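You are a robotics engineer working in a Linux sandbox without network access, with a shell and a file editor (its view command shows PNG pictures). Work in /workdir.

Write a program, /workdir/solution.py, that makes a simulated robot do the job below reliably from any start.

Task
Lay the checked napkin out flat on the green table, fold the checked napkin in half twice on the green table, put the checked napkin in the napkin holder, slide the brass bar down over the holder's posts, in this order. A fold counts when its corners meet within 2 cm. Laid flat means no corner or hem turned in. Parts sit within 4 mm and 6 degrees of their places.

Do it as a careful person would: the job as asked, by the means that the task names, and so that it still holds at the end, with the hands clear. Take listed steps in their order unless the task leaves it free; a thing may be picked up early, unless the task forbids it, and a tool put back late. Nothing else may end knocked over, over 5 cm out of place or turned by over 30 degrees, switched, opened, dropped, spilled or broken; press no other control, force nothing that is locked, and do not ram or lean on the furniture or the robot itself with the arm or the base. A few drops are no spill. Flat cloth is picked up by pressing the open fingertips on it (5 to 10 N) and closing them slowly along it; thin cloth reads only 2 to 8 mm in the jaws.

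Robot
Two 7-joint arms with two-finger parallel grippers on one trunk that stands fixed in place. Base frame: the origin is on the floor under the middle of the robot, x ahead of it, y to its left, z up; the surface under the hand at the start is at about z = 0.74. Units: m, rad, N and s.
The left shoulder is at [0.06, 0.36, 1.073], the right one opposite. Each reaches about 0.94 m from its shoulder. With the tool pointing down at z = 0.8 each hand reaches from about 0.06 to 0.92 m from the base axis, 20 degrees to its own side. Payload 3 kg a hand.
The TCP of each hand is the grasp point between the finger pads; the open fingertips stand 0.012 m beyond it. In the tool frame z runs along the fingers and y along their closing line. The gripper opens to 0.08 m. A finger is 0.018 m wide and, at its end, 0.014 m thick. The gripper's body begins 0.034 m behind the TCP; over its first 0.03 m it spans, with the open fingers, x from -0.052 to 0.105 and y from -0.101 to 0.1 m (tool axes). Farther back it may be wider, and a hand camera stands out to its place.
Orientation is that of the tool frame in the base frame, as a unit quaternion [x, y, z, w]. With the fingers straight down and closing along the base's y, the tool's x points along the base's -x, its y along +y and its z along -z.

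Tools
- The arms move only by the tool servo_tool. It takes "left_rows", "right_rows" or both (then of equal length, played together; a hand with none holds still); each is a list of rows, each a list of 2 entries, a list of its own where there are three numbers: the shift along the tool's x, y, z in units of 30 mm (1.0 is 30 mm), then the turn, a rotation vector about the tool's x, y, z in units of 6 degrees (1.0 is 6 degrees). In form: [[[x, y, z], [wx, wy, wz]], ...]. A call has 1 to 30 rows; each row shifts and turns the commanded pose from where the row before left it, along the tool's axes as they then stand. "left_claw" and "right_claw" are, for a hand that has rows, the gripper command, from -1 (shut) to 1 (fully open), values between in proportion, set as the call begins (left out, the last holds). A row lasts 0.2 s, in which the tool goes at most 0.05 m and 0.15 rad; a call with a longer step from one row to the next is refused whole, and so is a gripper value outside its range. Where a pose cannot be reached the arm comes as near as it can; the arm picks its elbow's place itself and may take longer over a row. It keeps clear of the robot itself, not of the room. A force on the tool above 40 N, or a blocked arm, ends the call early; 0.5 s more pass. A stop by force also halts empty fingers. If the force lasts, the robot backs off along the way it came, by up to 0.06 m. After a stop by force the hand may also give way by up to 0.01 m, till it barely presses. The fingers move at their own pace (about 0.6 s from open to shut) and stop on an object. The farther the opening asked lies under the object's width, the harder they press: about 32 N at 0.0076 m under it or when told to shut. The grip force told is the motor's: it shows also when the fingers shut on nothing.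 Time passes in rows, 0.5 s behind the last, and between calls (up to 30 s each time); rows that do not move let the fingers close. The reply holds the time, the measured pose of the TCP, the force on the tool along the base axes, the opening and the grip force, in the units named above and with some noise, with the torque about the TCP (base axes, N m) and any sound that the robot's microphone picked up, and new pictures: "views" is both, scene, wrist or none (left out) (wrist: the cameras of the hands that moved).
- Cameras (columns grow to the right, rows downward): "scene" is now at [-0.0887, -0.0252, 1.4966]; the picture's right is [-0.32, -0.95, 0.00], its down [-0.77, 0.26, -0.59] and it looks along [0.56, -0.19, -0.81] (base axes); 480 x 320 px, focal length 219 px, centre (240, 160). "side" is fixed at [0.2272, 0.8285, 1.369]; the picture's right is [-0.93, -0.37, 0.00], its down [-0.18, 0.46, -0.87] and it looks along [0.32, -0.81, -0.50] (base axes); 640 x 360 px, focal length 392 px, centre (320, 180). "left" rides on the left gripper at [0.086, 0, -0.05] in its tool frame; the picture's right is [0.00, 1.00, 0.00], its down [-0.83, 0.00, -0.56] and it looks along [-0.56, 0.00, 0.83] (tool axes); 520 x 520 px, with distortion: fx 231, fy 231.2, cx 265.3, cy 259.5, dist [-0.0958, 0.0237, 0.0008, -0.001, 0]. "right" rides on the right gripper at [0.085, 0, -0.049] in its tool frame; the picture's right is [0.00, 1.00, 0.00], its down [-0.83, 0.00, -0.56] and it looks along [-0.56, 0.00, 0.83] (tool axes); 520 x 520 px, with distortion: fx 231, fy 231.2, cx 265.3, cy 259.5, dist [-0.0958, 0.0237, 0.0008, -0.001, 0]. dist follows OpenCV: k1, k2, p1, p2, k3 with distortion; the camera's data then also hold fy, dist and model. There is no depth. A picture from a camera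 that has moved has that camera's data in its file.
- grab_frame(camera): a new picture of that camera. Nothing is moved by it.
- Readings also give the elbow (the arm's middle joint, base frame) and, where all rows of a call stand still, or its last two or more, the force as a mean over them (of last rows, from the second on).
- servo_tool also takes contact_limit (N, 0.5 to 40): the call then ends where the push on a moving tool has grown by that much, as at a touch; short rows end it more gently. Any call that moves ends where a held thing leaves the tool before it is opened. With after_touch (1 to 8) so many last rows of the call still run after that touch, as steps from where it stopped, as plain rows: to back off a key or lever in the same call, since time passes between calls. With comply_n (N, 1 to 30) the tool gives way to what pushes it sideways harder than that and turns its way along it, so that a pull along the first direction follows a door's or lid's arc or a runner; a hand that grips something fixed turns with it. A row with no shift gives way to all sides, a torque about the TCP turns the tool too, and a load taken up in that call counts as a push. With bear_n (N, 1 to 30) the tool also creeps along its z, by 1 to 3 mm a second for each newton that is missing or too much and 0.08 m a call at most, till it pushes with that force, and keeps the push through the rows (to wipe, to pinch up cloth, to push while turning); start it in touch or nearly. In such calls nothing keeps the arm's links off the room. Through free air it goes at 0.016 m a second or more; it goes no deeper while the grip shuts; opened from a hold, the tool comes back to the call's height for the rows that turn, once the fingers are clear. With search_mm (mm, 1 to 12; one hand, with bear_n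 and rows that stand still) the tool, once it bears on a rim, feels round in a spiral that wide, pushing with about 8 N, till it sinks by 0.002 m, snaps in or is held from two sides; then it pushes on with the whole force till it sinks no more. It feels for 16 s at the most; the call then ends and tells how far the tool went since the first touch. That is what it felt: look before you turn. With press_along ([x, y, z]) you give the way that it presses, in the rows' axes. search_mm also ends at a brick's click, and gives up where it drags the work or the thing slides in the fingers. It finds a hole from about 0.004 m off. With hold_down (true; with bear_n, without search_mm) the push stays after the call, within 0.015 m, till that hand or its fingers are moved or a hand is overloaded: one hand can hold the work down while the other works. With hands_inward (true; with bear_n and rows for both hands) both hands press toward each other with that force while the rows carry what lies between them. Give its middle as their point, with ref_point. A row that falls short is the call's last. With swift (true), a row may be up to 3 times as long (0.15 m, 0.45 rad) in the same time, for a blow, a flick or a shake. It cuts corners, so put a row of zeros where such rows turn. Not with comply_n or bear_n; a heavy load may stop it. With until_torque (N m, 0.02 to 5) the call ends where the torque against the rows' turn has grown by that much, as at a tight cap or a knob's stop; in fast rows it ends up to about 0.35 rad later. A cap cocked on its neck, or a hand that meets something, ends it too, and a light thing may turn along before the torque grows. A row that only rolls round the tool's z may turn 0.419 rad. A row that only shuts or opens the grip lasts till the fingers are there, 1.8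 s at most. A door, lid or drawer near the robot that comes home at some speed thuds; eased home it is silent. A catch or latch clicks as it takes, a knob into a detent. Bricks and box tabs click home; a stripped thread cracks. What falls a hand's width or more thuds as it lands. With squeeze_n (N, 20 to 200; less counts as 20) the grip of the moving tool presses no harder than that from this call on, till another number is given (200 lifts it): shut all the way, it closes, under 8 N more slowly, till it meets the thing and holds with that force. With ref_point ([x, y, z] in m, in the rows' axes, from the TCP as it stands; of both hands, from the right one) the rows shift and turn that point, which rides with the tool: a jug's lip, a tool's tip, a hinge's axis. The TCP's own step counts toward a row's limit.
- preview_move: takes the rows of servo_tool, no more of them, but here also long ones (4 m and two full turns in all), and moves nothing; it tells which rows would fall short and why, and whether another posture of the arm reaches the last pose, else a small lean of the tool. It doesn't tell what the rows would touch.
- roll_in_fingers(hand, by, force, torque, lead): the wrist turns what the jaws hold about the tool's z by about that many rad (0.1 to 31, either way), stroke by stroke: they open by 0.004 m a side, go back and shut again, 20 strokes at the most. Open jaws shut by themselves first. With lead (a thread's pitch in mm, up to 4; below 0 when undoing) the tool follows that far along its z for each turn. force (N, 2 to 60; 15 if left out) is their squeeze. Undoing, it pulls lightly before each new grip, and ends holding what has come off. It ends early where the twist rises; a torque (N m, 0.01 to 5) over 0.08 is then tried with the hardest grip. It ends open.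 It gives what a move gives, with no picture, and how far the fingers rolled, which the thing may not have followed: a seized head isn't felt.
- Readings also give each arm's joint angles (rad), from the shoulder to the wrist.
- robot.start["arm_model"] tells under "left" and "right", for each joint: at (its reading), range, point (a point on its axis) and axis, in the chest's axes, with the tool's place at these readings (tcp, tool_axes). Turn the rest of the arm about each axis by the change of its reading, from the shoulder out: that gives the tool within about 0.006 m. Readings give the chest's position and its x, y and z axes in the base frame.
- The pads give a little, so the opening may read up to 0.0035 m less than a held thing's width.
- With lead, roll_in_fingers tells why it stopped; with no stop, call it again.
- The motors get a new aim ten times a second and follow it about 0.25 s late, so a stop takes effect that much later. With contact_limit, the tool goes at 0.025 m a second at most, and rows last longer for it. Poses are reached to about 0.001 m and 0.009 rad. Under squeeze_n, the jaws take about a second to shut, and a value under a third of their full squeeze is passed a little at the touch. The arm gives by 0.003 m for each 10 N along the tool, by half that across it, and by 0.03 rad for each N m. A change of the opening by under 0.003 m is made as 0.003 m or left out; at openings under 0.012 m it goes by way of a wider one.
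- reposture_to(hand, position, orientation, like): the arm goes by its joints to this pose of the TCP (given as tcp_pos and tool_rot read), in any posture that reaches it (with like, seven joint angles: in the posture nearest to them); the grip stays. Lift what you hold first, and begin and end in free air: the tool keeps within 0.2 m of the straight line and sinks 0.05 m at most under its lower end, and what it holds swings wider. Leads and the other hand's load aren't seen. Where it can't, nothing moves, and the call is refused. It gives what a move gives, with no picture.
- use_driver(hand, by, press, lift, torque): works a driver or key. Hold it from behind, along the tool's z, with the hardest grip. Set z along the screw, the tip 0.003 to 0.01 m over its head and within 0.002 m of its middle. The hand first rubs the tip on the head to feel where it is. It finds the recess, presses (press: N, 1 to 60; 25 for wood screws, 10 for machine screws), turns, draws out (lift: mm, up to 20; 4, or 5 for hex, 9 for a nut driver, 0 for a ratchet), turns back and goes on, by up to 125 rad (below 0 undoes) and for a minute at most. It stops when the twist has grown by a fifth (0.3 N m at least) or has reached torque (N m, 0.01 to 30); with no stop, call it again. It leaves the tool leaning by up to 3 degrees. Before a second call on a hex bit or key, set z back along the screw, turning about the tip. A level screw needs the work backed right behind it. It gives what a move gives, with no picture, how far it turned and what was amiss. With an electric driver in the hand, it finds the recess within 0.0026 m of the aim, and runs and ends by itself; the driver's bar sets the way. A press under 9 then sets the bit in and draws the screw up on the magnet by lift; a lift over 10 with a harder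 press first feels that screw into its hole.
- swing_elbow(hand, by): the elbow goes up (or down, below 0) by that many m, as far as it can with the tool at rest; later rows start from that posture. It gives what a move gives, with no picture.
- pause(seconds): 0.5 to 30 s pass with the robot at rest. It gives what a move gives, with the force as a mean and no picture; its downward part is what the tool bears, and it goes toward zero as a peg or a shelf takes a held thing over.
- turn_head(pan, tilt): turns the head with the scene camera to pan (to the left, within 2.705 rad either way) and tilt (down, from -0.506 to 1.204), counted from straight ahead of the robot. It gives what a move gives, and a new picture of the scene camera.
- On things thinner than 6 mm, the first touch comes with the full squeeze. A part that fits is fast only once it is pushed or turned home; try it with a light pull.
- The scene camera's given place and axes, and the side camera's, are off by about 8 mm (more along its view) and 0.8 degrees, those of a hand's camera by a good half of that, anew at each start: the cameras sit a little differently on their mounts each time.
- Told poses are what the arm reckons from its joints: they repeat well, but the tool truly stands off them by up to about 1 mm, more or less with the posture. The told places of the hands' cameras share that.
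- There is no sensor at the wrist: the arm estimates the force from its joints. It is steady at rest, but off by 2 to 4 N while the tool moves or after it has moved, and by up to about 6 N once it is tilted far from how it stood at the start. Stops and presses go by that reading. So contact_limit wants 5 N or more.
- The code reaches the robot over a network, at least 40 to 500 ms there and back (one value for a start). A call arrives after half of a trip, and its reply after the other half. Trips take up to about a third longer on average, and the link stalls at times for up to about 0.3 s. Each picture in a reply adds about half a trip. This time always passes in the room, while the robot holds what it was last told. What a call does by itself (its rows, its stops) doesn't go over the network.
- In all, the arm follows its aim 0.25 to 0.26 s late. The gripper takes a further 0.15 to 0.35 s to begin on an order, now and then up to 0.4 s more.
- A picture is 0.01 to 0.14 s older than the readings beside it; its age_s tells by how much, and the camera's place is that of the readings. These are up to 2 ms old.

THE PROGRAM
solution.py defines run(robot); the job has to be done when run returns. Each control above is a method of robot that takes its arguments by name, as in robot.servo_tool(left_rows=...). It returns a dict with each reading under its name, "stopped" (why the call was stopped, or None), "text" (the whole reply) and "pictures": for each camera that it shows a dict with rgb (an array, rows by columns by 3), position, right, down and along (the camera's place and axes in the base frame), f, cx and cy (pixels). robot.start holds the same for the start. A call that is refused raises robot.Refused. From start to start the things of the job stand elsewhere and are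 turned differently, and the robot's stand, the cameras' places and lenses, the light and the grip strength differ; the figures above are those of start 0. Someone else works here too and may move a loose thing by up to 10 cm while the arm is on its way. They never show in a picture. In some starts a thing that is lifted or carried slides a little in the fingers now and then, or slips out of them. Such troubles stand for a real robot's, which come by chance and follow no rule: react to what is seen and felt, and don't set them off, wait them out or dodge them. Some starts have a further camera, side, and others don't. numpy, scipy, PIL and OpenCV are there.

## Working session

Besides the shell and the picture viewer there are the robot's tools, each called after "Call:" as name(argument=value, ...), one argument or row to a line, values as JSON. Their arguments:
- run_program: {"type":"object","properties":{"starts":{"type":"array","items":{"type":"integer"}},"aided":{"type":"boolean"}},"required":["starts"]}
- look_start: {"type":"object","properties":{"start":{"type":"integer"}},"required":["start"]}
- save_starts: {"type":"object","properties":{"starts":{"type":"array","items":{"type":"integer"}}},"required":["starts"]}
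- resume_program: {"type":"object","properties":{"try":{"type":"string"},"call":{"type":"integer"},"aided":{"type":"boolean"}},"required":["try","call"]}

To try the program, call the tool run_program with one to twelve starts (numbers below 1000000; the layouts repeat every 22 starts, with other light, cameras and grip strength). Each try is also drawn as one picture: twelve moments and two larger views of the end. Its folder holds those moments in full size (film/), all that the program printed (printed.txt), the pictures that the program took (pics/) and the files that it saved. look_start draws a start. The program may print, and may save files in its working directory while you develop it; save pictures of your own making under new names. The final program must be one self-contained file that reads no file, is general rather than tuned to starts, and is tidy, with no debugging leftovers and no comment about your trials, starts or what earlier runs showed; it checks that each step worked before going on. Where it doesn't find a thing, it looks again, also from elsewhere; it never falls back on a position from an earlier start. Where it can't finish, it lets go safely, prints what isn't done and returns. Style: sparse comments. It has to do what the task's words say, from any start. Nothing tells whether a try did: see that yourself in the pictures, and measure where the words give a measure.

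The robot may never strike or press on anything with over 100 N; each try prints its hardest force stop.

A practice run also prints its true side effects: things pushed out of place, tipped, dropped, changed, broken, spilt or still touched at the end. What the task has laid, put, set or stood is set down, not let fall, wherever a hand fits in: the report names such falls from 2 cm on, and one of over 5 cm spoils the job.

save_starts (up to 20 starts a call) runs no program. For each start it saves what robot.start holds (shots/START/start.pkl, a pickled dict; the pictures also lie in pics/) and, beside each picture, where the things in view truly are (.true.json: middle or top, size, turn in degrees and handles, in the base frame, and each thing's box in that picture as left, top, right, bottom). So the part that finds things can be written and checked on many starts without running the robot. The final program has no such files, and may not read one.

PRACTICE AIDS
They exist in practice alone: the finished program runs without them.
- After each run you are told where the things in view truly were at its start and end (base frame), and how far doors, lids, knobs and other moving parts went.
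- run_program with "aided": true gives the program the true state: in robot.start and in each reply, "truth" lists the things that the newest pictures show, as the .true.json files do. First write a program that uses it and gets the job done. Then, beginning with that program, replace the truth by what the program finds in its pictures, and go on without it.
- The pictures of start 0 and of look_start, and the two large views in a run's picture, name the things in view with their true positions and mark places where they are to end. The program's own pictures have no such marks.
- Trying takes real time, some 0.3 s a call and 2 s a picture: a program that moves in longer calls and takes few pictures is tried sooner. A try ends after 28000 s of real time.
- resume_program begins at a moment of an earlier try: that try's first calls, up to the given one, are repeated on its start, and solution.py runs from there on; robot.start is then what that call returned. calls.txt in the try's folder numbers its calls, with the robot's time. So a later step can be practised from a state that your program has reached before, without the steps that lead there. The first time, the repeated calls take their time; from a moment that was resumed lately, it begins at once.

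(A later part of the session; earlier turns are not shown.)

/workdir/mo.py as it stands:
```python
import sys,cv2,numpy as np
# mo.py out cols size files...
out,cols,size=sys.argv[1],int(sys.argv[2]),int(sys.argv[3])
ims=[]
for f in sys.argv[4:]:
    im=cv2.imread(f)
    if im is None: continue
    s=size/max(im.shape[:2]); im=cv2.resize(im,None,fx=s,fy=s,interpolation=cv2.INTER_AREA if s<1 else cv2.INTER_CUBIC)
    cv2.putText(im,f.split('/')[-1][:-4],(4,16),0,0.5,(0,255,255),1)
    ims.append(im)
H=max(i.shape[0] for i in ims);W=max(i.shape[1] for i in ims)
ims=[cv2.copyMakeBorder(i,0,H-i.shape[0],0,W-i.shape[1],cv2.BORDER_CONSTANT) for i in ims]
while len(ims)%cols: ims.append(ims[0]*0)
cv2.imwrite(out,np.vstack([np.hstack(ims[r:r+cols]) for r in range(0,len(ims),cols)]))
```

```bash
cd /workdir; cat src/job.py src/xlib.py src/x2.py src/guard.py
```

```text
# How far inside the edge the outer and the inner finger stand: at the strip's end, and at the crease of the second fold.
END, OVERHANG = (0.003, 0.052), 0.032


class Job(Flattening):
    def __init__(self, robot):
        super().__init__(robot)
        self.done = 0

    def midline_grips(self, shape):
        """Grips near both ends of the line that halves the napkin across the track."""
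        corners, ends = self.corners(shape), []
        for near, far, sense in zip(corners[:2], corners[:1:-1], (-1, 1)):
            along = unit(far - near)
            inward = sense * left_of(along)
            a, b = (shape.inside(p + 0.035 * inward, way, 0) for p, way in ((near, along), (far, -along)))
            middle, count = shape.halfway(a, b)
            log('   halfway %.1f count %.2f len %.3f' % ((middle - (a + b) / 2) @ along * 1000, count, norm(b - a)))  #dev
            middle = middle if abs(count - SIDE / CHECK) < 0.8 else (a + b) / 2
            ends.append(shape.inside(middle - 0.02 * inward, inward, 0) + 0.035 * inward)
        grips = self.double_grip(ends)
        draw(shape, [], 'mid', ends)  #dev
        return grips if self.reachable(grips) else None

    def fold_along_middle(self, grips):
        """Pinches the napkin up along its middle, so that its halves hang together, and lays them down."""
        if not self.pinch(grips, gaps=(0.045,), force=14):
            return False
        way = ((0, 0.19), (0.03, 0.155), (0.09, 0.11), (0.17, 0.06), (0.22, 0.035), (0.25, 0.022), (0.27, 0.013))
        up = grips["left"][0], 0.19, heading(self.chord())
        stations = self.first_fitting([[up] + [(self.track(top - s, 0.04), z, ACROSS) for s, z in way] for top in (0.42, 0.4, 0.38, 0.35)])
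        self.carry(stations[:2], 0.03)
        self.bot.call("pause", seconds=1)
        self.lay(self.abreast(stations[2:]), 0.02)
        self.napkin = stations[-1][0] + self.chord() / 2 + 0.07 * U
        self.let_go(HANDS, 0.04)
        self.released, self.trailing = [], U
        return True

    def is_folded(self, shape, length):
        """Tells whether the outline is half a napkin wide and this long, with no layer standing out."""
        short, long = map(norm, shape.sides())
        log('folded?', '%.4f %.4f fill %.3f' % (short, long, shape.area / short / long)); gaps(self.bot, 'FOLDED', False); draw(shape, [], 'folded'); keep(self.bot, shape.view, 'folded')  #dev
        return 0.145 < short < SIDE / 2 + 0.016 and length - 0.025 < long < length + 0.018 and shape.area > 0.85 * short * long

    def shove(self, hand, shape, crease, goal, turn):
        """Slides the folded napkin's middle to the goal and turns it, with the fingertips in line with its crease."""
        middle = shape.box().mean(0)
        self.go(self.alone(hand))
        self.stroke(hand, (middle, tool(either_way(hand, (middle + goal) / 2, crease + turn / 2) - turn / 2)), goal, 10, turn)
        self.napkin = goal

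    def end_grips(self, shape):
        """Grips across the strip's near end, a place on that end before each, and the direction along the strip."""
        left, right = self.corners(shape)[:2]
        across = unit(right - left)
        along = left_of(across)
        edge = [shape.inside(p, along, 0) for p in (left + 0.022 * across, right - 0.016 * across)]
        grips = self.double_grip([p + np.mean(END) * along for p in edge], slide=np.ptp(END) / 2 * along)
        draw(shape, [], 'end', edge)  #dev
        return self.reachable(grips) and (grips, edge, along)

    def fold_over(self, shape, grips, edge, along):
        """Pushes the strip's near end against the inner fingers, so that both layers rise in one loop, and lays it on the far end."""
        if not self.pinch(grips, np.arange(np.ptp(END), 0.012, -0.012), 20, along):
            return False
        bot, across = self.bot, heading(self.chord())
        chord = np.mean([shape.inside(p + SIDE * along, -along, 0) - p for p in edge], 0) + DEV.get('bias', 0.004) * left_of(along)
        along, half, held = unit(chord), norm(chord) / 2, END[1]
        top, end = half - held - 0.015, 2 * half - held + 0.002
        way = ((held + 0.045, 0.05), (half - 0.02, top), (half + 0.02, top), (end - 0.035, 0.05), (end, 0.012))
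        self.lay(self.abreast([(edge[0] + s * along, z, across) for s, z in way]), 0.02)
        self.napkin = np.mean(edge, 0) + 0.75 * chord
        self.let_go(HANDS, 0.03)
        gaps(bot, 'loose')  #dev
        if not DEV.get('iron', 1): return True  #dev
        tilt = tipped(2 * along)
        grips = {hand: (bot.tips(hand)[:2] - 0.03 * along, tilt * bot.rot(hand)) for hand in HANDS}
        bot.move(self.over(grips, 0.04), **claws(grips, 0.004))
        bot.move(self.over(grips, 0.02, 0.012), step=0.012)
        self.smooth(grips, along, 6)
        return True

    def fold_strip(self):
        """Slides the strip to where both hands reach both its ends, and folds it. Tells whether that was done."""
        bearing = heading(self.in_holder(0.113, -0.125) - SHOULDER["left"]) - 3.5
        place, axis = SHOULDER["left"] + 0.87 * towards(bearing), bearing + 85
        for _ in range(7):
            shape = self.survey()
            if not self.is_folded(shape, SIDE):
                break
            crease = heading(shape.sides()[1])
            turn = wrap(axis - crease - 45, 180) + 45
            log('   off', 1000 * (shape.box().mean(0) - place), turn)  #dev
            grips = abs(turn) < 4 and norm(shape.box().mean(0) - place) < 0.016 and self.end_grips(shape)
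            if not grips:
                self.shove("right", shape, crease, place, turn)
                self.trailing = -W
            elif self.fold_over(shape, *grips):
                return True
        return False

    def fold_twice(self):
        self.done = 0
        grips = self.flatten(self.midline_grips)
        self.done = 1
        return self.fold_along_middle(grips) and self.fold_strip()

    def stow(self, facing):
        """Slides the napkin, whose last fold faces this way, out over the table's left end and takes it from there."""
        self.find_holder()
        for _ in range(8):
            shape = self.survey()
            if not self.is_folded(shape, SIDE / 2):
                return False
            self.done = 2
            middle, facing = shape.box().mean(0), facing + wrap(heading(shape.sides()[1]) - facing, 90)
            (x, y), turn = self.holder_xy(middle), float(np.clip(wrap(90 - facing), -90, 90))
            if y < -0.06 or abs(turn) > 8:
                goal = self.in_holder(0.25, 0 if x > 0.22 else min(y, -0.28))
                self.shove("right" if y < 0.06 else "left", shape, facing + 90, goal, turn)
                facing += turn
                continue
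            edge = np.array([self.in_holder(0.225, 0)[0], table_edge(shape.view, self.in_holder(0.26, 0.17), Y)[1]])
            depth = norm(shape.inside(middle + SIDE / 4 * towards(facing), -towards(facing), 0) - middle)
            log('   end %.4f depth %.4f turn %.1f' % (edge[1], depth, turn))  #dev
            self.shove("left", shape, facing + 90, edge + (OVERHANG - depth) * Y, turn)
            return self.clamp(edge) and self.bring() and self.lies_in_holder()
        return False

    def clamp(self, edge):
        """Grips the fold that stands out over this place on the table's left end, with one finger above it and one below."""
        bot, rot = self.bot, tool(0, -80 * Y)
        p = xyz(edge + 0.005 * Y, TABLE + 0.004) - rot.apply(0.012 * UP)
        way = [(p + xyz(s * Y, z), tool(0, -lean * Y)) for s, z, lean in ((0.02, 0.16, 40), (0.06, 0.06, 80), (0.045, 0, 80))]
        bot.move({"left": way}, **claws(["left"], 0.08))
        DEV['at']('before')  #dev
        if bot.move({"left": (p, rot)}, step=0.008, contact_limit=8):
            for opening in (0.05, 0.025, 0):
                bot.jaws(["left"], opening)
        DEV['at']('shut')  #dev
        way = [(p + xyz(-s * Y, z), tool(0, -lean * Y)) for s, z, lean in ((0, 0.02, 70), (0.01, 0.06, 45), (0.04, 0.125, 15), (0.11, 0.19, 0))]
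        return bot.move({"left": way}, step=0.015, turn=5)

    def bring(self):
        """Draws what hangs from the left hand in over the holder's far wall, which combs its layers straight, and lays it down."""
        bot, ahead, way = self.bot, towards(self.holder[1] + 90), []
        for x, z, lean in ((0.2, 0.165, 0), (0.17, 0.138, 0), (0.08, 0.135, 0), (0.05, 0.11, 8), (0.01, 0.075, 18), (-0.035, 0.035, 27), (-0.06, 0.014, 30)):
            rot = tool(self.holder[1] - 180, -lean * ahead)
            way.append((tip_at(self.in_holder(x, 0), FLOOR + z, rot), rot))
        bot.move({"left": way[0]}, step=0.025)
        DEV['at']('hang')  #dev
        self.lay({"left": way[1:]}, 0.015)
        DEV['at']('laid')  #dev
        bot.jaws(["left"], 0.016)
        bot.shift(["left"], xyz(0.012 * ahead, 0.002), xyz(0.03 * ahead, 0.016), xyz(0.04 * ahead, 0.07), step=0.008)
        DEV['at']('free')  #dev
        self.napkin = self.in_holder(0, 0)
        return True

    def lies_in_holder(self):
        self.find_holder()
        view = self.bot.view("right")
        keep(self.bot, view, 'in'); corners(self.bot); gaps(self.bot, 'STOWED', False); draw(Outline(view, self.holder[0], FLOOR + 0.006, (0.4, 0.4)), [], 'in')  #dev
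        return True

    def bar_in_hand(self, view, expected):
        """The pose of the bar's top face in the tool's axes, measured near the expected one; None if it isn't there."""
        p, rot = self.bot.pos("right"), self.bot.rot("right")
        pose = self.bot.gap("right") > 0.02 and find_held_bar(view, p + rot.apply(expected[0]), rot * expected[1])
        keep(self.bot, view, 'held'); pose and log('   INHAND', 1000 * (rot.inv().apply(pose[0] - p) - expected[0]), (expected[1].inv() * rot.inv() * pose[1]).as_rotvec(degrees=True), miss(self.bot, 'brass bar', (pose[0], heading(pose[1].apply([1, 0, 0])))), self.bot.gap('right'))  #dev
        return pose and (rot.inv().apply(pose[0] - p), rot.inv() * pose[1])

    def draw_bar_back(self, shift):
        """Slides the bar away from the holder, with the fingertips on its top."""
        bot, (top, angle) = self.bot, self.bar
        rot = tool(either_way("right", top, angle))
        bot.move(self.arcs({"right": (tip_at(top, top[2] + 0.015, rot), rot)}), **claws(["right"], 0.06))
        if not bot.shift(["right"], -0.022 * UP, step=0.005, contact_limit=6):
            bot.shift(["right"], 0 * UP, 0 * UP, shift, step=0.004, bear_n=12)
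        st(bot, 'bar drawn')  #dev
        bot.shift(["right"], 0.05 * UP)

    def take_bar(self):
        """Grasps the bar so that the hand's camera sees one of its holes, and gives its pose in the hand, or None."""
        bot, (top, angle) = self.bot, self.bar
        rot = tool(angle, -16 * towards(angle))
        p = tip_at(top[:2] - 0.028 * towards(angle), top[2] - 0.012, rot)
        bot.move(self.arcs({"right": (p + 0.025 * UP, rot)}), **claws(["right"], 0.042))
        bot.move({"right": (p, rot)}, step=0.005, contact_limit=8)
        held = None
        if norm(bot.pos("right") - p) < 0.005:
            bot.jaws(["right"], 0)
            held = rot.inv().apply(top - bot.pos("right")), rot.inv() * level(angle)
            post_in_hole = norm(top[:2] - POST * towards(angle) - self.in_holder(0, -POST)) < 0.01
            held = held if post_in_hole else self.bar_in_hand(bot.view("right"), held)
        st(bot, 'bar taken')  #dev
        return held

    def bar_to(self, held, xy, z, angle):
        """The hand's pose that puts the top face of the held bar there."""
        rot = level(angle) * held[1].inv()
        return xyz(xy, z) - rot.apply(held[0]), rot

    def thread_bar(self, taken):
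        """Slides the held bar down over the posts, or else puts it back where it lay."""
        bot, above, (home, angle) = self.bot, POST_TOP + 0.024, self.bar
        stations = [(home, above + 0.025, angle), (self.holder[0], above + 0.025, self.holder[1])]
        if self.holder_xy(home)[0] < -0.12 and abs(angle - self.holder[1]) < 25:
            low = ((-0.05, SEATED + 0.012), (-0.035, above + 0.004), (0, above + 0.004))
            stations = [(home, SEATED + 0.012, angle)] + [(self.in_holder(x, 0), z, self.holder[1]) for x, z in low]
        way = [self.bar_to(taken, *station) for station in stations]
        bot.move({"right": way}, step=0.025, turn=4)
        for x, y in ((0, 0), (0, 0), (0, 0.002), (0, -0.002), (0.002, 0), (-0.002, 0)):
            view = bot.view("right")
            held = self.bar_in_hand(view, taken)
            pos, rot, agrees = HOLDER.fit(view, self.holder[0], level(self.holder[1]), LYING)
            log('   holder %.2f' % agrees.mean(), miss(bot, 'napkin holder', (pos, heading(rot.apply([1, 0, 0])))))  #dev
            if not held or agrees.mean() < 0.3:
                break
            self.holder = pos, heading(rot.apply([1, 0, 0]))
            hover, seat = (self.bar_to(held, self.in_holder(x, y), z, self.holder[1]) for z in (above, SEATED - 0.002))
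            if not bot.move({"right": hover}, step=0.005, turn=2, contact_limit=9):
                continue
            log('   hover', x, y, bar_off(bot))  #dev
            bot.move({"right": seat}, step=0.005, contact_limit=9)
            st(bot, 'bar down')  #dev
            if bot.pos("right")[2] < seat[0][2] + 0.01 or bot.gap("right") < 0.02:
                return
            bot.move({"right": (hover[0] + 0.02 * UP, None)}, step=0.01)
        if bot.gap("right") > 0.02:
            bot.move({"right": way[::-1]}, step=0.02, turn=4)
            bot.move({"right": self.bar_to(taken, home, home[2] - 0.003, angle)}, step=0.005, contact_limit=8)

    def seat_bar(self):
        for _ in range(12):
            self.find_holder()
            self.find_bar()
            (x, y), z = self.holder_xy(self.bar[0]), self.bar[0][2]
            if abs(x) < 0.006 and abs(y) < 0.008 and z < SEATED + 0.008 and abs(self.bar[1] - self.holder[1]) < 2.5:
                return
            if z < RIM and 0.113 < abs(x) < 0.156:
                self.draw_bar_back(xyz(self.in_holder(0.165 * np.sign(x), y) - self.bar[0][:2], 0))
                continue
            held = self.take_bar()
            if held:
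                self.thread_bar(held)
            self.let_go(["right"], 0.042)
        raise Failed("the bar did not go over the posts")

    def work(self):
        self.find_layout()
        while not DEV['bar'] and not (self.fold_twice() and self.stow(heading(-U))):  #dev=while not (self.fold_twice() and self.stow(heading(-U))):
            if self.moves_left <= 0:
                raise Failed("the folds did not hold")
            self.moves_left -= 1
        self.done = 3
        self.seat_bar()
        self.done = 4

    def withdraw(self):
        """Sets down whatever the hands hold and takes them clear."""
        bot = self.bot
        for hand in HANDS:
            if 0.0008 < bot.gap(hand) < 0.03:
                bot.move({hand: (xyz(bot.pos(hand), TABLE + 0.016), None)}, step=0.005, contact_limit=8)
                self.let_go([hand], 0.05)
        bot.move({hand: (xyz(bot.pos(hand), max(bot.pos(hand)[2], TABLE + 0.2)), None) for hand in HANDS})


STEPS = ("laying the napkin flat", "folding it twice", "putting it in the holder", "sliding the bar over the posts")


def run(robot):
    job = Job(robot)
    try:
        job.work()
    except (Failed, robot.Refused) as trouble:
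        print(f"Stopped: {trouble}. Not done: {', '.join(STEPS[job.done:])}.")
    job.withdraw()
    log('END', job.done, 'real %.0f' % (time.time() - T0), 't %.0f' % job.bot.s['t'])  #dev

import time,pickle
np.set_printoptions(precision=3,suppress=True,linewidth=250,legacy='1.25')
T0=time.time()
DEV=dict(moves=80,real=2400,bar=False,each=lambda b,g:0,at=lambda tag:0)
LOG=open('log.txt','w')
def log(*a):
    print(*a,file=LOG,flush=True)
def thing(b,name):
    return next((t for t in b.s.get('truth',None) or [] if t['name']==name and 'centre' in t),None)
def st(b,tag):
    log(tag,'t%.0f'%b.s['t'],*[f"| {h[0]} {b.pos(h)} Fz{b.force(h)[2]} g{b.gap(h)} {b.s[h+'_grip_force']}" for h in HANDS if norm(b.pos(h)-PARKED[h])>.02])
def corners(b):
    n=thing(b,'checked napkin')
    if n: log('     K call',NCALL[0],'real %.0f'%(time.time()-T0),n['own_corners'],n['lies_open'],'top',n['top_z'])
    else: log('     K call',NCALL[0],'real %.0f'%(time.time()-T0),'[[]] 0 top')
def gaps(b,tag,look=True):
    if 'truth' not in b.s: return
    if look: b.view('right')
    n=thing(b,'checked napkin')
    if n:
        k=np.array(n['own_corners']); u=np.c_[[U,W,[0,0]],UP]; near=[(i,m) for i in range(4) for m in range(i) if norm(k[i]-k[m])<.12]
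        log('   GAPS',tag,'max %.0f'%max([0]+[1000*norm((k[i]-k[m])[:2]) for i,m in near]),*['%d%d%s'%(i,m,(u@(k[i]-k[m])*1000).round().astype(int).tolist()) for i,m in near],'top',n['top_z'],'at',n['centre'][:2])
def miss(b,name,pose):
    t=thing(b,name)
    return t and np.r_[(pose[0]-t['centre'])[:2]*1000,(pose[0][2]-t['centre'][2])*1000,wrap(pose[1]-t['yaw'],180)].round(1)
def bar_off(b):
    if 'truth' not in b.s: return
    b.view('right'); t,h=thing(b,'brass bar'),thing(b,'napkin holder')
    return t and h and (np.subtract(t['centre'],h['centre'])*1000,wrap(t['yaw']-h['yaw'],90))
_call=Bot.call
NCALL=[0]
def _logged(self,name,**a):
    r=_call(self,name,**a); NCALL[0]+=1
    extra=[l for l in r['text'].split('\n') if not l.startswith(('t:','left_','right_','chest','head','left joints allow','right joints allow','stops so far'))]
    if extra and name!='grab_frame': log('   !!',NCALL[0],name,r['t'],' / '.join(extra)[:220])
    return r
Bot.call=_logged
NPIC=[0]
def draw(o,tips=(),tag='',extra=()):
    if not o.found: return
    im=o.rgb.clip(0,255).astype(np.uint8).copy()
    for t in tips:
        c=tuple(o.grid.pixel(t['at']).round().astype(int).tolist())
        cv2.circle(im,c,4,(0,0,255) if t['score']>.3 else (255,255,0),1); cv2.putText(im,'%.0f'%(100*t['score']),(c[0]+5,c[1]),0,.6,(0,0,0),2)
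    for p in extra: cv2.drawMarker(im,tuple(o.grid.pixel(p).round().astype(int).tolist()),(0,255,255),0,13,2)
    r,c=o.grid.pixel(o.centre)[::-1]
    im=cv2.getRectSubPix(im,(380,380),(float(c),float(r)))
    cv2.imwrite('d%02d_%s.png'%(NPIC[0],tag),im[:,:,::-1]); NPIC[0]+=1
NKEEP=[0]
def keep(b,view,tag):
    pickle.dump(dict({k:(v.astype(np.uint8) if k=='rgb' else v) for k,v in view.__dict__.items()},truth=b.s.get('truth')),open('k%02d_%s.pkl'%(NKEEP[0],tag),'wb')); NKEEP[0]+=1
import os
def variant():
    q=open('/workdir/queue.txt').read().strip().split('\n')
    for i,l in enumerate(q):
        try: os.close(os.open('/workdir/locks/%d'%i,os.O_CREAT|os.O_EXCL))
        except FileExistsError: continue
        log('=== VARIANT',l); return l
    return q[-1]
NS=[0]
def snap(b,tag,h='left'):
    v=b.view(h); cv2.imwrite('s%02d_%s.png'%(NS[0],tag),v.rgb.astype(np.uint8)[100:460,80:440,::-1]); NS[0]+=1
def run(robot):
    j=Job(robot); j.holder=(np.array([.441,-.019,RIM]),90); j.bar=(np.array([.277,-.019,BAR_TOP]),90); j.front=.2; j.near=np.array([.293,-.351])
    j.bot.mount['right']=np.array([.004,.001,-.003,-.002,.004,-.009]); j.napkin=np.array([.5,-.364])
    exec(variant(),globals(),dict(j=j,b=j.bot))
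def teller(b,o,u,z=TABLE):
    def at(tag,pic=None):
        snap(b,tag,pic or 'left'); n=thing(b,'checked napkin'); f=lambda p:(np.c_[[u,left_of(u),[0,0]],UP]@(p-xyz(o,z))*1000).round().astype(int).tolist()
        if not n: return
        k=np.array(n['own_corners']); log('   AT',tag,*[f(k[i]) for i in (1,0,3,2)],'tips',f(b.tips('left')),'g',b.gap('left'),'top',n['top_z'],'max %.0f'%max(1000*norm((p-q)[:2]) for p in k for q in k))
    return at
def stow(j,facing=30):
    at=teller(j.bot,j.in_holder(0,0),X,FLOOR); DEV['at']=at; j.stow(facing); at('end')
def sh(j,d,turn=0,step=.009,force=10,across=0,bear=False,opening=.08,hand='right'):
    b=j.bot; s=j.survey(); gaps(b,'S',False); m=s.box().mean(0)
    j.facing=getattr(j,'facing',30); j.facing+=wrap(heading(s.sides()[1])-j.facing,90)
    yaw=either_way(hand,m,j.facing+90+across+turn/2)-turn/2
    log('   AT shove',d,turn,step,force,across,bear,'facing %.0f'%j.facing)
    if j.touch({hand:(m,tool(yaw))},opening,force):
        b.move({hand:(b.pos(hand)+xyz(d,0),tool(yaw+1.06*turn))},step=step,turn=8 if step>.02 else 4,**({'bear_n':force} if bear else {})); st(b,'AT stroked'); b.shift([hand],.05*UP,step=.025)
    j.napkin=m+d; j.facing+=turn
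def end(j): s=j.survey(); gaps(j.bot,'S',False); draw(s,[],'end'); snap(j.bot,'end','right')

def br(j,sense=-1,way=((-0.11, 0.165, 0), (-0.095, 0.142, 0), (-0.065, 0.122, 5),(-0.02, 0.082, 15), (0.03, 0.038, 25), (0.06, 0.012, 30)),up=((0, 0.02, 70), (0.01, 0.06, 45), (0.04, 0.125, 15), (0.08, 0.23, 0)),step=.015,hang=0,op=.016,out=((.012,.002),(.03,.016),(.04,.06))):
    b=j.bot; at=teller(b,j.in_holder(0,0),X,FLOOR); p=b.pos('left')
    if up: b.move({"left":[(p + xyz(-s * Y, z), tool(0, -lean * Y)) for s, z, lean in up]}, step=0.015, turn=5)
    ahead=sense*X; poses=[]
    for x,z,lean in ((way[0][0],.23,hang),*way):
        rot=tool(-90,-lean*ahead); poses.append((tip_at(j.in_holder(sense*x,0),FLOOR+z,rot),rot))
    b.move({'left':poses[:1]},step=.025); at('hang')
    j.lay({'left':poses[1:3]},step); at('land')
    j.lay({'left':poses[3:]},step); at('laid')
    b.jaws(["left"], op); b.shift(["left"], *[xyz(s*ahead,z) for s,z in out], step=0.008); at('free'); j.look(j.in_holder(-.02,.06),.2,0,'left'); snap(b,'top')
COMB=((-.17,.138,0),(-.08,.135,0),(-.05,.11,8),(-.01,.075,18),(.035,.035,27),(.06,.014,30))
LOW=((-.3,.165,0),(-.27,.135,0),(-.22,.09,10),(-.17,.06,20),(-.0,.055,25),(.035,.035,27),(.06,.014,30))
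LEAN=((-.17,.134,25),(-.07,.125,25),(-.04,.10,25),(-.0,.07,25),(.04,.035,27),(.06,.014,30))
def pl(j,span=(-.004,.047),force=10,every=.012,inset=.022,anchor=1,pics=True,tilt=0):
    b=j.bot; j.napkin=np.array([.626,-.297]); shape=j.survey()
    left, right = j.corners(shape)[:2]; across = unit(right - left); along = left_of(across)
    edge = [shape.inside(p, along, 0) for p in (left + inset * across, right - 0.016 * across)]
    grips = j.double_grip([p + np.mean(span) * along for p in edge], slide=np.ptp(span) / 2 * along)
    at=teller(b,edge[0],along)
    if pics: DEV['each']=lambda b,g: at('g%.0f'%(1000*g))
    ok=j.pinch(grips, np.arange(np.ptp(span), 0.012, -every), force, along*anchor, 0.0008); st(b,'AT'); at('up')
    b.shift(HANDS,.04*UP+.03*xyz(along,0),step=.015); at('high'); j.e=edge,along,shape

def sp(j,*bodies,**dev):
    b=j.bot; DEV.update(dev); j.napkin=j.track(.2,.15)
    DEV['at']=lambda tag: snap(b,tag)
    for body in bodies:
        shape=j.survey(); tips=shape.tips(); j.is_flat(shape,tips)
        [log(p['odds'],p['body'],bool(p['grips'])) for p in j.pairs(shape,tips,False)]; draw(shape,tips,'s')
        pair=next(p for p in j.pairs(shape,tips,False) if p['body']==body and j.reachable(p['grips']))
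        draw(shape,tips,'b%d'%body,[g[0] for g in pair['grips'].values()]); j.spread(pair,True,body)
    shape=j.survey(); tips=shape.tips(); j.is_flat(shape,tips); draw(shape,tips,'end')
_run=run
def run(robot):
    import traceback
    try: _run(robot)
    except Exception: log('CRASH',traceback.format_exc()); print('CRASH')
```

```bash
cd /workdir; diff src_109/cloth.py src/cloth.py; ls runs | tail -40 | tr '\n' ' '
```

```text
63c63
<             bot.move({hand: (bot.pos(hand) - np.clip(0.00025 * lack, -0.004, 0.004) * UP, bot.rot(hand) * Rot.from_rotvec([-roll, 0, 0]))
---
>             bot.move({hand: (bot.pos(hand) + self.sink(hand, force), bot.rot(hand) * Rot.from_rotvec([-roll, 0, 0]))
80c80
<                 bot.move({hand: (bot.pos(hand) - 0.00025 * (force - bot.force(hand)[2]) * UP, None) for hand in grips})
---
>                 bot.move({hand: (bot.pos(hand) + self.sink(hand, force), None) for hand in grips})
110a111,114
>     def sink(self, hand, force):
>         """The shift that makes the hand press with this force."""
>         return -np.clip(0.00025 * (force - self.bot.force(hand)[2]), -0.004, 0.004) * UP
> 
112a117
>         bot = self.bot
114,115c119,121
<         for opening in np.linspace(0.004, 0.08, 6)[1:]:
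<             self.bot.shift(grips, *np.outer((0.3, 0.7, 1, 1), xyz(way, 0)) * 0.0076, **claws(grips, opening))
---
>         for opening in np.linspace(0.004, 0.08, 5)[1:]:
>             bot.move({hand: [(bot.pos(hand) + self.sink(hand, force) + xyz(0.0095 * part * way, 0), None) for part in (0.3, 0.7, 1, 1)]
>                       for hand in grips}, **claws(grips, opening))
117c123,138
<         self.bot.shift(grips, 0.05 * UP)
---
>         bot.shift(grips, 0.05 * UP)
> 
>     def draw_on(self, way):
>         """Pins the hem under the leading fingers, lets the rest go and draws it on, so that no slack is left."""
>         bot = self.bot
>         bot.move({hand: (bot.pos(hand) - 0.006 * UP, tipped(-4 * way) * bot.rot(hand)) for hand in HANDS}, step=0.003)
>         for _ in range(3):
>             bot.move({hand: (bot.pos(hand) + self.sink(hand, 6), None) for hand in HANDS})
>         st(self.bot, 'pinned')  #dev
>         bot.jaws(HANDS, 0.06)
>         st(self.bot, 'opened')  #dev
>         DEV['at']('opened')  #dev
>         for _ in range(2):
>             bot.move({hand: (bot.pos(hand) + self.sink(hand, 8) + xyz(0.04 * way, 0), None) for hand in HANDS}, step=0.013)
>         st(self.bot, 'slid')  #dev
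>         bot.shift(HANDS, 0.05 * UP, step=0.025)
195c216
<             offers.append((a, b, odds, [(0.024, inset) for inset in (0.04, 0.055, 0.07)]))
---
>             offers.append((a, b, odds, [(0.024, inset) for inset in ((0.04,) if shape.share < 0.55 else (0.057, 0.07, 0.04))]))
202c223
<             for short, inset in insets[:1 if shape.share < 0.55 else 3]:
---
>             for short, inset in insets:
225,226c246,247
<             return False
<         height = 0.3 if opened else 0.35
---
>             return
>         height = 0.29 if opened else 0.35
228,230c249,253
<         way = ((0, height), (0.025, height - 0.035), (height - 0.08, 0.075), (height, 0.04), (0.41, 0.025), (0.44, 0.008))
<         stations = self.first_fitting([[(self.track(scale * (0.44 - s if body > 0 else s), across), z, ACROSS) for s, z in way]
<                                        for scale in (1, 0.95, 0.88, 0.8) for across in (0.024, 0.045)])
---
>         way = ((0, height), (0.025, height - 0.035), (height - 0.08, 0.085))
>         way += DEV.get('way', ((0.31, 0.05), (0.29, 0.011))) if opened else ((0.35, 0.04), (0.41, 0.025), (0.44, 0.008))
>         plans = [[(self.track(scale * (0.44 - s if body > 0 else s + 0.01), across), z, ACROSS) for s, z in way]
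>                  for scale in (1, 0.95, 0.88, 0.8) for across in (0.04, 0.024, 0.055)]
>         stations = self.first_fitting(plans)
232a256
>         DEV['at']('hang')  #dev
233a258
>         DEV['at']('laid')  #dev
235c260,263
<         self.let_go(HANDS, away=-body * U)
---
>         if opened:
>             self.draw_on(-body * U)
>         else:
>             self.let_go(HANDS, away=-body * U)
237,250c265
<         self.napkin = stations[-1][0] + 0.14 * (W + body * U)
<         return True
< 
<     def draw_out(self, shape):
<         """Draws the napkin by its trailing hem, which pulls the slack out that the grips have left."""
<         corners = self.corners(shape)
<         a, b = corners[2:] if self.trailing @ U > 0 else corners[:2]
<         inward = left_of(unit(b - a))
<         xy = shape.inside((a + b) / 2, inward, 0.016)
<         grip = self.single_grip(xy, heading(b - a))
<         draw(shape, [], 'drag', [xy])  #dev
<         if grip:
<             self.stroke("right", grip, xy - 0.13 * inward, 5)
<             self.napkin, self.released = shape.centre - 0.1 * inward, []
---
>         self.napkin = stations[-1][0] + 0.14 * W + 0.08 * body * U
286c301
<         stale, best, slack = 0, 0, False
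---
>         stale, best = 0, 0
299,302d313
<             if slack and shape.share > 0.65:
<                 self.draw_out(shape)
<                 slack = False
<                 continue
308c319
<             opened, slack = shape.share > 0.55, False
---
>             opened = shape.share > 0.55
315,316c326
<                     flip = -1 if shape.share > 0.8 and stale % 3 == 0 and stale else 1
<                     draw(shape, tips, ('diag' if not pair['hem'] else 'flip' if flip < 0 else 'near' if pair['body'] > 0 else 'far') + '%.1f' % pair['odds'], [g[0] for g in pair['grips'].values()])  #dev
---
>                     draw(shape, tips, ('diag' if not pair['hem'] else 'near' if pair['body'] > 0 else 'far') + '%.1f' % pair['odds'], [g[0] for g in pair['grips'].values()])  #dev
318c328
<                     slack = self.spread(pair, opened, flip * pair["body"] if opened else -1)
---
>                     self.spread(pair, opened, pair["body"] if opened else -1)
079_start5 079_start6 079_start7 079_start8 079_start9 080_start2 081_start2 082_start2 083_start2 084_start2 085_start2 086_start2 087_start2 088_start2 089_start2 090_start2 091_start2 092_start2 093_start2 094_start2 095_start2 096_start2 097_start2 098_start2 099_start2 100_start2 101_start2 102_start2 103_start2 104_start2 105_start2 106_start2 107_start2 108_start2 109_start2 110_start2 111_start2 112_start2 113_start2 114_start2 
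```

```bash
cd /workdir; ls runs | head -110 | tr '\n' ' '; cat sum.py; cat seq.py; cat sel.py
```

```text
003_start0 004_start0 004_start1 004_start2 004_start3 005_start14 005_start18 005_start2 005_start3 005_start5 005_start7 006_start18 006_start2 006_start3 006_start5 007_start14 007_start18 007_start2 007_start3 007_start5 007_start9 008_start14 008_start18 008_start2 008_start3 008_start5 008_start9 009_start14 010_start0 010_start1 010_start11 010_start14 010_start16 010_start18 010_start2 010_start20 010_start3 010_start5 010_start7 010_start9 011_start0 011_start14 011_start16 011_start18 011_start2 011_start20 011_start3 011_start5 011_start7 011_start9 012_start18 013_start20 014_start18 015_start18 016_start0 016_start1 016_start11 016_start14 016_start16 016_start18 016_start2 016_start20 016_start3 016_start5 016_start7 016_start9 017_start18 018_start20 019_start18 020_start0 020_start1 020_start11 020_start14 020_start16 020_start18 020_start2 020_start20 020_start3 020_start5 020_start7 020_start9 021_start0 021_start1 021_start11 021_start14 021_start16 021_start18 021_start2 021_start20 021_start3 021_start5 021_start7 021_start9 022_start2 023_start2 024_start2 025_start2 026_start2 027_start2 028_start2 029_start2 030_start2 031_start2 032_start2 033_start2 034_start2 035_start2 036_start2 037_start2 038_start2 import json,pickle,glob
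for i in range(26):
    s=pickle.load(open(f'shots/{i}/start.pkl','rb'))
    th={}
    for f in glob.glob(f'shots/{i}/pics/*.true.json'):
        for t in json.load(open(f))['things']:
            th[t['name']+('T' if 'top' in t else '')]=t
    print(i,[k for k in s if k in('side',)], s['left_tcp_pos'],s['right_tcp_pos'],s['head pan, tilt'],s['chest position'])
    for k,t in th.items():
        print('    ',k,{a:b for a,b in t.items() if a not in('name','box','corners','own_corners','tilt')})
import sys,glob,re,os
for d in sorted(glob.glob('/workdir/runs/'+sys.argv[1]+'*'),key=lambda d:int(d.split('start')[-1])):
    L=open(d+'/log.txt').read(); op=re.findall(r'K call (\d+) real (\d+) .*\]\] ([\d.]+) top',L)
    acts=[re.sub(r'[-\d.]+$','',os.path.basename(f)[4:-4]) for f in sorted(glob.glob(d+'/d[0-9]*.png'))]
    print(d.split('/')[-1][9:].ljust(3),' '.join('%s>%s'%(o[2][1:] if float(o[2])<1 else '1.',a[:5]) for o,a in zip(op,acts+['']*9)),'|real',op[-1][1],'prev',L.count('PREVIEW'),'!!',len(re.findall('!!(?!.*by as much)',L)),'TB' if 'Traceback' in open(d+'/printed.txt').read() else '')
import sys,glob,re,os,cv2,numpy as np
# sel.py prefix lo hi out [skip]
lo,hi=float(sys.argv[2]),float(sys.argv[3]); ims=[]
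for d in sorted(glob.glob('/workdir/runs/'+sys.argv[1]+'*'),key=lambda d:int(d.split('start')[-1])):
    L=open(d+'/log.txt').read(); op=re.findall(r'K call (\d+) real (\d+) .*\]\] ([\d.]+) top',L); k=0
    fs=sorted(glob.glob(d+'/d[0-9]*.png'))
    for o,f in zip(op,fs):
        if 'mid' in f or 'FLAT' in f: break
        if lo<=float(o[2])<=hi and k<3:
            im=cv2.imread(f)[20:360,20:360].copy(); cv2.putText(im,'s%s c%s %s'%(d.split('start')[-1],o[0],o[2]),(4,16),0,.55,(0,255,255),2); ims.append(im); k+=1
ims=ims[:20]
while len(ims)%5: ims.append(ims[0]*0)
cv2.imwrite(sys.argv[4],np.vstack([np.hstack(ims[r:r+5]) for r in range(0,len(ims),5)]))
```

```bash
cd /workdir; ls runs | cut -d_ -f1 | uniq -c | awk '$1>3{printf "%s(%s) ",$2,$1}'; echo; for p in 021 043 044 051; do ls -d runs/${p}* >/dev/null 2>&1 && [ $(ls -d runs/${p}* | wc -l) -gt 3 ] && { echo == $p; python3 seq.py $p | cut -c1-420; }; done
```

```text
004(4) 005(6) 006(4) 007(6) 008(6) 010(12) 011(10) 016(12) 020(12) 021(12) 044(12) 045(12) 048(12) 049(6) 050(10) 051(12) 079(12) 
== 021
0   .22>trail .22>trail .23>trail .28>trail .42>near .39>trail .35>far .3>trail .28>far .28>near .46>fetch .45>trail .35>trail .39>far .46>trail .23>end |real 1484 prev 0 !! 2 
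1   .25>trail .38>near .45>far .3>trail .32>near .31>far .44>fetch .58>near .38>trail .32>far .34>trail .34>far .27>trail .29>trail .28>far .22>end |real 1415 prev 0 !! 3 
2   .26>trail .29>trail .41>far .39>fetch .41>far .42>trail .32>far .33>near .55>far .67>fetch .67>near .67>far .62>neat .67>tugr .84>tugl .9>end .46>fold .23>fold .25>in |real 1609 prev 0 !! 0 
3   .29>trail .34>near .39>trail .22>trail .27>trail .31>far .45>fetch .44>near .36>trail .34>fetch .34>far .28>near .42>far .42>trail .33>far .27>end |real 1456 prev 0 !! 2 
5   .27>trail .34>trail .41>far .33>trail .28>far .35>near .51>far .59>near .84>far .67>neat .55>far .78>neat .74>tugl .8>tugr .83>tugl .83>end |real 1355 prev 11 !! 4 
7   .29>trail .33>near .53>fetch .53>far .49>far .51>trail .37>far .39>fetch .52>near .72>near .62>near .53>far .73>near .81>far .56>trail .34>end |real 1190 prev 0 !! 0 
9   .21>trail .32>trail .29>near .38>far .24>trail .24>trail .31>near .41>far .5>near .68>far .57>far .51>trail .26>far .28>trail .34>fetch .35>end |real 1376 prev 0 !! 1 
11  .27>trail .29>trail .32>trail .34>near .34>trail .37>trail .32>far .46>trail .32>trail .46>far .47>far .42>trail .47>near .53>trail .33>near .35>end |real 1400 prev 2 !! 1 
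14  .29>trail .3>trail .29>far .37>near .59>far .28>trail .25>trail .36>trail .33>far .27>far .28>far .26>trail .32>near .46>fetch .44>far .58>end |real 1519 prev 0 !! 1 
16  .22>trail .29>far .29>trail .33>trail .34>near .37>fetch .42>near .34>fetch .36>trail .28>far .35>trail .47>near .55>far .56>far .49>near .83>end |real 1477 prev 0 !! 1 
18  .27>trail .29>near .51>far .64>near .74>far .6>neat .6>tugr .72>tugl .72>tugl .78>tugr .79>neat .72>tugl .85>tugr .91>near .89>near .69>end |real 1120 prev 24 !! 3 
20  .23>trail .39>far .38>fetch .48>near .73>fetch .67>far .58>neat .53>far .78>neat .69>tugl .86>tugr .96>end .5>fold .23>fold .22>in |real 1295 prev 0 !! 1 
== 044
== 051Traceback (most recent call last):
  File "/workdir/seq.py", line 5, in <module>
    print(d.split('/')[-1][9:].ljust(3),' '.join('%s>%s'%(o[2][1:] if float(o[2])<1 else '1.',a[:5]) for o,a in zip(op,acts+['']*9)),'|real',op[-1][1],'prev',L.count('PREVIEW'),'!!',len(re.findall('!!(?!.*by as much)',L)),'TB' if 'Traceback' in open(d+'/printed.txt').read() else '')
                                                                                                                                             ~~^^^^
IndexError: list index out of range
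Traceback (most recent call last):
  File "/workdir/seq.py", line 5, in <module>
    print(d.split('/')[-1][9:].ljust(3),' '.join('%s>%s'%(o[2][1:] if float(o[2])<1 else '1.',a[:5]) for o,a in zip(op,acts+['']*9)),'|real',op[-1][1],'prev',L.count('PREVIEW'),'!!',len(re.findall('!!(?!.*by as much)',L)),'TB' if 'Traceback' in open(d+'/printed.txt').read() else '')
                                                                                                                                             ~~^^^^
IndexError: list index out of range
```

```bash
cd /workdir; for p in 045 048 049 050 079; do echo == $p; python3 seq.py $p 2>/dev/null | cut -c1-520; done
```

```text
== 045
== 048
== 049
== 050
== 079
0   .22>trail .44>fetch .41>far .74>drag .76>near .84>drag .9>near .8>drag .9>far .86>drag .99>mid .51>FLAT .51>folde .51>folde .27>folde .24>folde |real 1069 prev 0 !! 7 
1   .25>trail .38>fetch .37>far .42>trail .5>trail .58>fetch .64>near .65>drag .74>fetch .76>near .7>far .68>drag .84>near .88>drag .97>fetch .94>near .84>drag .91>flip .83>drag .84>trail .4>fetch .41>trail .43>trail .57>trail .45>trail .5>trail .61>trail .63>trail .51>trail .36>fetch .43>far .49>near .66>drag .7>near .82>drag .94>near .81>drag .95>near .81>drag .93>flip .81>end |real 2567 prev 18 !! 31 
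2   .26>trail .4>trail .43>fetch .43>far .83>drag .95>near .84>drag .96>far .87>drag .96>flip .85>drag .85>near .86>drag .96>near .75>drag .91>flip .76>drag .76>near .83>drag .97>far .89>drag .97>mid .49>FLAT .49>folde .49>folde .49>folde .49>folde .49>folde .49>folde .49>folde .43>trail .46>fetch .39>far .53>far .54>far .48>far .35>trail .53>far .5>fetch .72>near .71>drag .85>near .9>drag .86>far .96>drag .85>near |real 2750 prev 0 !! 6 
3   .29>trail .35>fetch .34>near .38>near .3>trail .36>trail .36>trail .31>diag .44>fetch .57>near .76>drag .83>near .82>drag .93>near .81>drag .91>flip .87>drag .89>far .87>drag .98>near .85>drag .94>far .79>drag .92>flip .74>drag .74>near .85>drag .97>near .84>drag .93>flip .74>drag .74>near .83>drag .95>far .87>drag .97>trail .57>diag .46>fetch .42>near .39>trail .53>end |real 2585 prev 1 !! 9 
4   .26>trail .4>fetch .46>near .42>fetch .37>near .63>drag .62>near .76>drag .85>near .71>drag .87>fetch .82>flip .46>trail .52>trail .48>trail .53>fetch .51>far .61>fetch .72>near .74>drag .83>near .76>drag .87>near .76>drag .87>flip .73>drag .73>near .71>drag .86>fetch .85>flip .75>drag .76>near .77>drag .89>far .71>drag .85>trail .45>trail .45>fetch .54>near .75>drag .92>end |real 2562 prev 8 !! 32 
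5   .27>trail .42>fetch .39>near .65>drag .67>near .7>drag .81>far .68>drag .8>near .76>drag .89>far .76>drag .93>near .81>drag .91>flip .84>drag .85>near .89>drag .98>near .88>drag .99>near .87>drag .98>flip .83>drag .86>near .73>drag .97>mid .51>FLAT .51>folde .51>folde .51>folde .51>folde .51>folde .51>folde .52>folde .45>trail .45>fetch .5>far .56>fetch .49>near .48>far .39>trail .44>trail .35>trail .31>trail .34>trail .29>trail .34>trail |real 2761 prev 0 !! 32 
6   .23>trail .31>trail .37>fetch .43>near .69>drag .7>trail .34>fetch .36>near .73>drag .74>near .85>drag .97>mid .5>FLAT .5>folde .5>folde .5>folde .5>folde .5>folde .5>folde .5>folde .37>trail .39>fetch .38>far .41>far .42>trail .23>trail .25>fetch .25>near .36>trail .34>trail .3>trail .36>trail .43>trail .31>trail .29>fetch .28>far .28>far .22>trail .27>fetch .24>far .26>far .36>far |real 2736 prev 0 !! 13 
7   .29>trail .57>fetch .6>near .8>drag .87>trail .42>diag .42>fetch .39>near .31>trail .35>trail .5>diag .43>trail .48>fetch .46>near .51>near .45>far .61>drag .92>near .85>drag .97>mid .5>FLAT .5>folde .51>folde .5>folde .51>folde .51>folde .51>folde .51>folde .4>trail .44>fetch .42>far .48>near .37>far .32>trail .35>trail .33>fetch .34>near .46>trail .37>trail .33>trail |real 2748 prev 0 !! 24 
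8   .27>trail .37>trail .35>trail .35>trail .45>fetch .53>near .68>drag .92>fetch .84>far .77>drag .89>flip .86>drag .86>near .83>drag .97>mid .51>FLAT .5>folde .51>folde .51>folde .51>folde .51>folde .51>folde .51>folde .37>trail .44>fetch .42>far .49>far .46>fetch .45>near .42>fetch .4>trail .4>fetch .53>trail .52>fetch .89>far .96>drag .75>mid .87>near .69>drag .86>far .8>drag .82>flip .84>drag .95>near .84>drag .98>far .5>drag .5>mid .49>FLAT .49>folde .49>folde .49>folde .49>folde .5>folde |real 2881 prev 7 !!
9   .21>trail .3>trail .26>trail .22>trail .45>trail .54>fetch .47>near .61>drag .63>trail .57>fetch .59>far .84>drag .87>near .81>drag .94>far .64>drag .85>flip .71>drag .71>near .87>drag .98>mid .82>near .95>drag .84>far .89>drag .8>flip .81>drag .84>near .98>drag .74>mid .88>far .83>drag .84>flip .84>drag .98>near .5>drag .5>mid .5>FLAT .5>folde .5>folde .5>folde .5>folde .5>folde .36>folde .5>folde .52>trail .6>trail .84>fetch |real 2729 prev 0 !! 27 
10  .28>trail .37>fetch .36>near .32>trail .48>fetch .54>far .63>drag .8>near .87>drag .97>far .85>drag .97>mid .5>FLAT .5>folde .5>folde .5>folde .5>folde .5>folde .5>folde .5>folde .4>trail .4>trail .37>fetch .31>near .44>trail .44>trail .38>trail .45>trail .39>trail .47>fetch .66>near .68>drag .82>near .85>drag .77>near .85>drag .75>near .86>drag .76>flip .75>drag .85>near .96>drag .82>far .95>drag .85>near .93>drag .8>flip .79>drag |real 2642 prev 0 !! 27 
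11  .27>trail .28>trail .48>fetch .44>near .37>trail .3>fetch .32>far .73>drag .89>trail .44>fetch .58>near .59>far .85>drag .97>mid .87>near .98>drag .5>mid .5>FLAT .27>folde .22>folde |real 1591 prev 0 !! 4 
```

```bash
cd /workdir; for r in 110 111 112 113 114; do echo "-- $r"; grep -h -E "VARIANT|flat\?|K call|stations|laid" runs/${r}*/log.txt | cut -c1-230; done
```

```text
-- 110
=== VARIANT sp(j,1,-1)
     K call 2 real 830 [[0.625, -0.166, 0.741], [0.342, -0.332, 0.741], [0.496, -0.612, 0.741], [0.778, -0.461, 0.752]] 0.98 top 0.752
flat? [0.327 0.317 0.321 0.333] [0.458 0.46 ] 1.015 [4.661 4.274 2.954 3.141] [27.981 28.28  28.227 28.385]
   stations [ 0.686 -0.152] [ 0.396 -0.319]
laid t508 | l [ 0.394 -0.318  0.767] Fz2.4 g0.0024 20.4 | r [ 0.539 -0.567  0.766] Fz-0.5 g0.0024 43.1
     K call 30 real 927 [[0.541, -0.194, 0.741], [0.279, -0.369, 0.741], [0.443, -0.645, 0.741], [0.712, -0.478, 0.751]] 0.92 top 0.763
flat? [0.312 0.319 0.316 0.335] [0.449 0.458] 0.969 [5.568 5.48  2.019 2.522] [27.976 28.084 28.298 28.013]
-- 111
=== VARIANT sp(j,1,-1)
     K call 2 real 3 [[0.625, -0.166, 0.741], [0.342, -0.332, 0.741], [0.496, -0.612, 0.741], [0.778, -0.461, 0.752]] 0.98 top 0.752
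flat? [0.327 0.317 0.321 0.334] [0.458 0.46 ] 1.014 [4.779 4.59  2.155 2.699] [27.996 28.271 28.153 28.38 ]
   stations [ 0.694 -0.166] [ 0.404 -0.333]
laid t507 | l [ 0.402 -0.329  0.766] Fz2.6 g0.0024 5.9 | r [ 0.549 -0.582  0.766] Fz-1.0 g0.0028 8.5
     K call 29 real 95 [[0.593, -0.22, 0.741], [0.332, -0.391, 0.741], [0.441, -0.665, 0.741], [0.729, -0.524, 0.751]] 0.89 top 0.765
flat? [0.292 0.316 0.321 0.336] [0.427 0.466] 0.936 [9.874 6.865 1.549 2.088] [28.386 28.216 28.181 26.486]
   stations [ 0.348 -0.366] [ 0.638 -0.198]
laid t561 | l [ 0.635 -0.194  0.768] Fz3.8 g0.0021 42.8 | r [ 0.783 -0.45   0.766] Fz5.7 g0.0024 5.8
     K call 59 real 206 [[0.698, -0.13, 0.741], [0.432, -0.289, 0.741], [0.589, -0.581, 0.741], [0.867, -0.413, 0.745]] 0.93 top 0.76
flat? [0.307 0.328 0.324 0.328] [0.451 0.459] 0.968 [3.146 5.902 3.056 1.69 ] [28.265 28.291 28.069 28.27 ]
-- 112
=== VARIANT sp(j,1,-1)
     K call 2 real 2 [[0.625, -0.166, 0.741], [0.342, -0.332, 0.741], [0.496, -0.612, 0.741], [0.778, -0.461, 0.752]] 0.98 top 0.752
flat? [0.327 0.317 0.321 0.334] [0.458 0.46 ] 1.014 [4.779 4.59  2.155 2.699] [27.996 28.271 28.153 28.38 ]
   stations [ 0.694 -0.166] [ 0.426 -0.321]
laid t509 | l [ 0.424 -0.32   0.769] Fz9.2 g0.0021 43.2 | r [ 0.573 -0.578  0.767] Fz1.4 g0.0021 43.4
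     K call 35 real 100 [[0.586, -0.214, 0.741], [0.299, -0.385, 0.741], [0.499, -0.641, 0.741], [0.728, -0.517, 0.751]] 0.89 top 0.768
flat? [0.328 0.321 0.261 0.336] [0.449 0.431] 0.924 [4.26  5.35  2.376 2.518] [28.224 22.373 28.323 28.398]
   stations [ 0.33  -0.376] [ 0.599 -0.221]
laid t569 | l [ 0.595 -0.216  0.767] Fz3.1 g0.0018 43.3 | r [ 0.749 -0.484  0.766] Fz1.7 g0.0024 8.8
     K call 65 real 228 [[0.704, -0.14, 0.741], [0.494, -0.392, 0.741], [0.764, -0.591, 0.741], [0.868, -0.425, 0.751]] 0.79 top 0.764
-- 113
=== VARIANT sp(j,1,-1)
     K call 2 real 5 [[0.625, -0.166, 0.741], [0.342, -0.332, 0.741], [0.496, -0.612, 0.741], [0.778, -0.461, 0.752]] 0.98 top 0.752
flat? [0.327 0.317 0.321 0.334] [0.458 0.46 ] 1.014 [4.779 4.59  2.155 2.699] [27.996 28.271 28.153 28.38 ]
   stations [ 0.694 -0.166] [ 0.43  -0.318]
laid t510 | l [ 0.43  -0.314  0.764] Fz2.7 g0.0024 4.5 | r [ 0.583 -0.581  0.767] Fz4.4 g0.0024 9.0
     K call 32 real 93 [[0.621, -0.222, 0.741], [0.44, -0.336, 0.741], [0.486, -0.658, 0.741], [0.759, -0.525, 0.751]] 0.85 top 0.757
   stations [ 0.33  -0.376] [ 0.594 -0.223]
laid t566 | l [ 0.592 -0.22   0.766] Fz1.9 g0.0024 5.4 | r [ 0.745 -0.488  0.765] Fz2.2 g0.0021 42.6
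     K call 60 real 203 [[0.625, -0.201, 0.747], [0.401, -0.374, 0.741], [0.6, -0.641, 0.741], [0.857, -0.434, 0.743]] 0.93 top 0.756
flat? [0.298 0.327 0.328 0.335] [0.457 0.453] 0.972 [4.327 3.165 3.753 4.688] [28.16  28.254 28.185 26.304]
-- 114
=== VARIANT sp(j,1,-1)
     K call 2 real 3 [[0.625, -0.166, 0.741], [0.342, -0.332, 0.741], [0.496, -0.612, 0.741], [0.778, -0.461, 0.752]] 0.98 top 0.752
flat? [0.325 0.319 0.321 0.334] [0.458 0.46 ] 1.014 [4.673 4.842 1.894 3.213] [28.011 28.282 28.179 28.364]
   stations [ 0.694 -0.166] [ 0.443 -0.311]
laid t507 | l [ 0.442 -0.308  0.767] Fz3.2 g0.0024 9.3 | r [ 0.602 -0.59   0.765] Fz-0.1 g0.0024 4.7
     K call 29 real 86 [[0.587, -0.175, 0.741], [0.425, -0.336, 0.741], [0.536, -0.601, 0.741], [0.782, -0.446, 0.752]] 0.78 top 0.769
```

```bash
cd /workdir; ls runs/112*/ runs/113*/ | tr '\n' ' '; python3 mo.py v/a.png 6 250 $(ls runs/112*/s*laid.png runs/112*/s*opened.png runs/112*/d0[24]*.png runs/113*/s*laid.png runs/113*/s*opened.png runs/113*/d0[24]*.png  2>/dev/null)
```

```text
runs/112_start2/: calls.txt d00_s.png d01_b1.png d02_s.png d03_b-1.png d04_end.png film film.png log.txt pics printed.txt s00_hang.png s01_laid.png s02_opened.png s03_hang.png s04_laid.png s05_opened.png solution.py  runs/113_start2/: calls.txt d00_s.png d01_b1.png d02_s.png d03_b-1.png d04_end.png film film.png log.txt pics printed.txt s00_hang.png s01_laid.png s02_opened.png s03_hang.png s04_laid.png s05_opened.png solution.py 
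```

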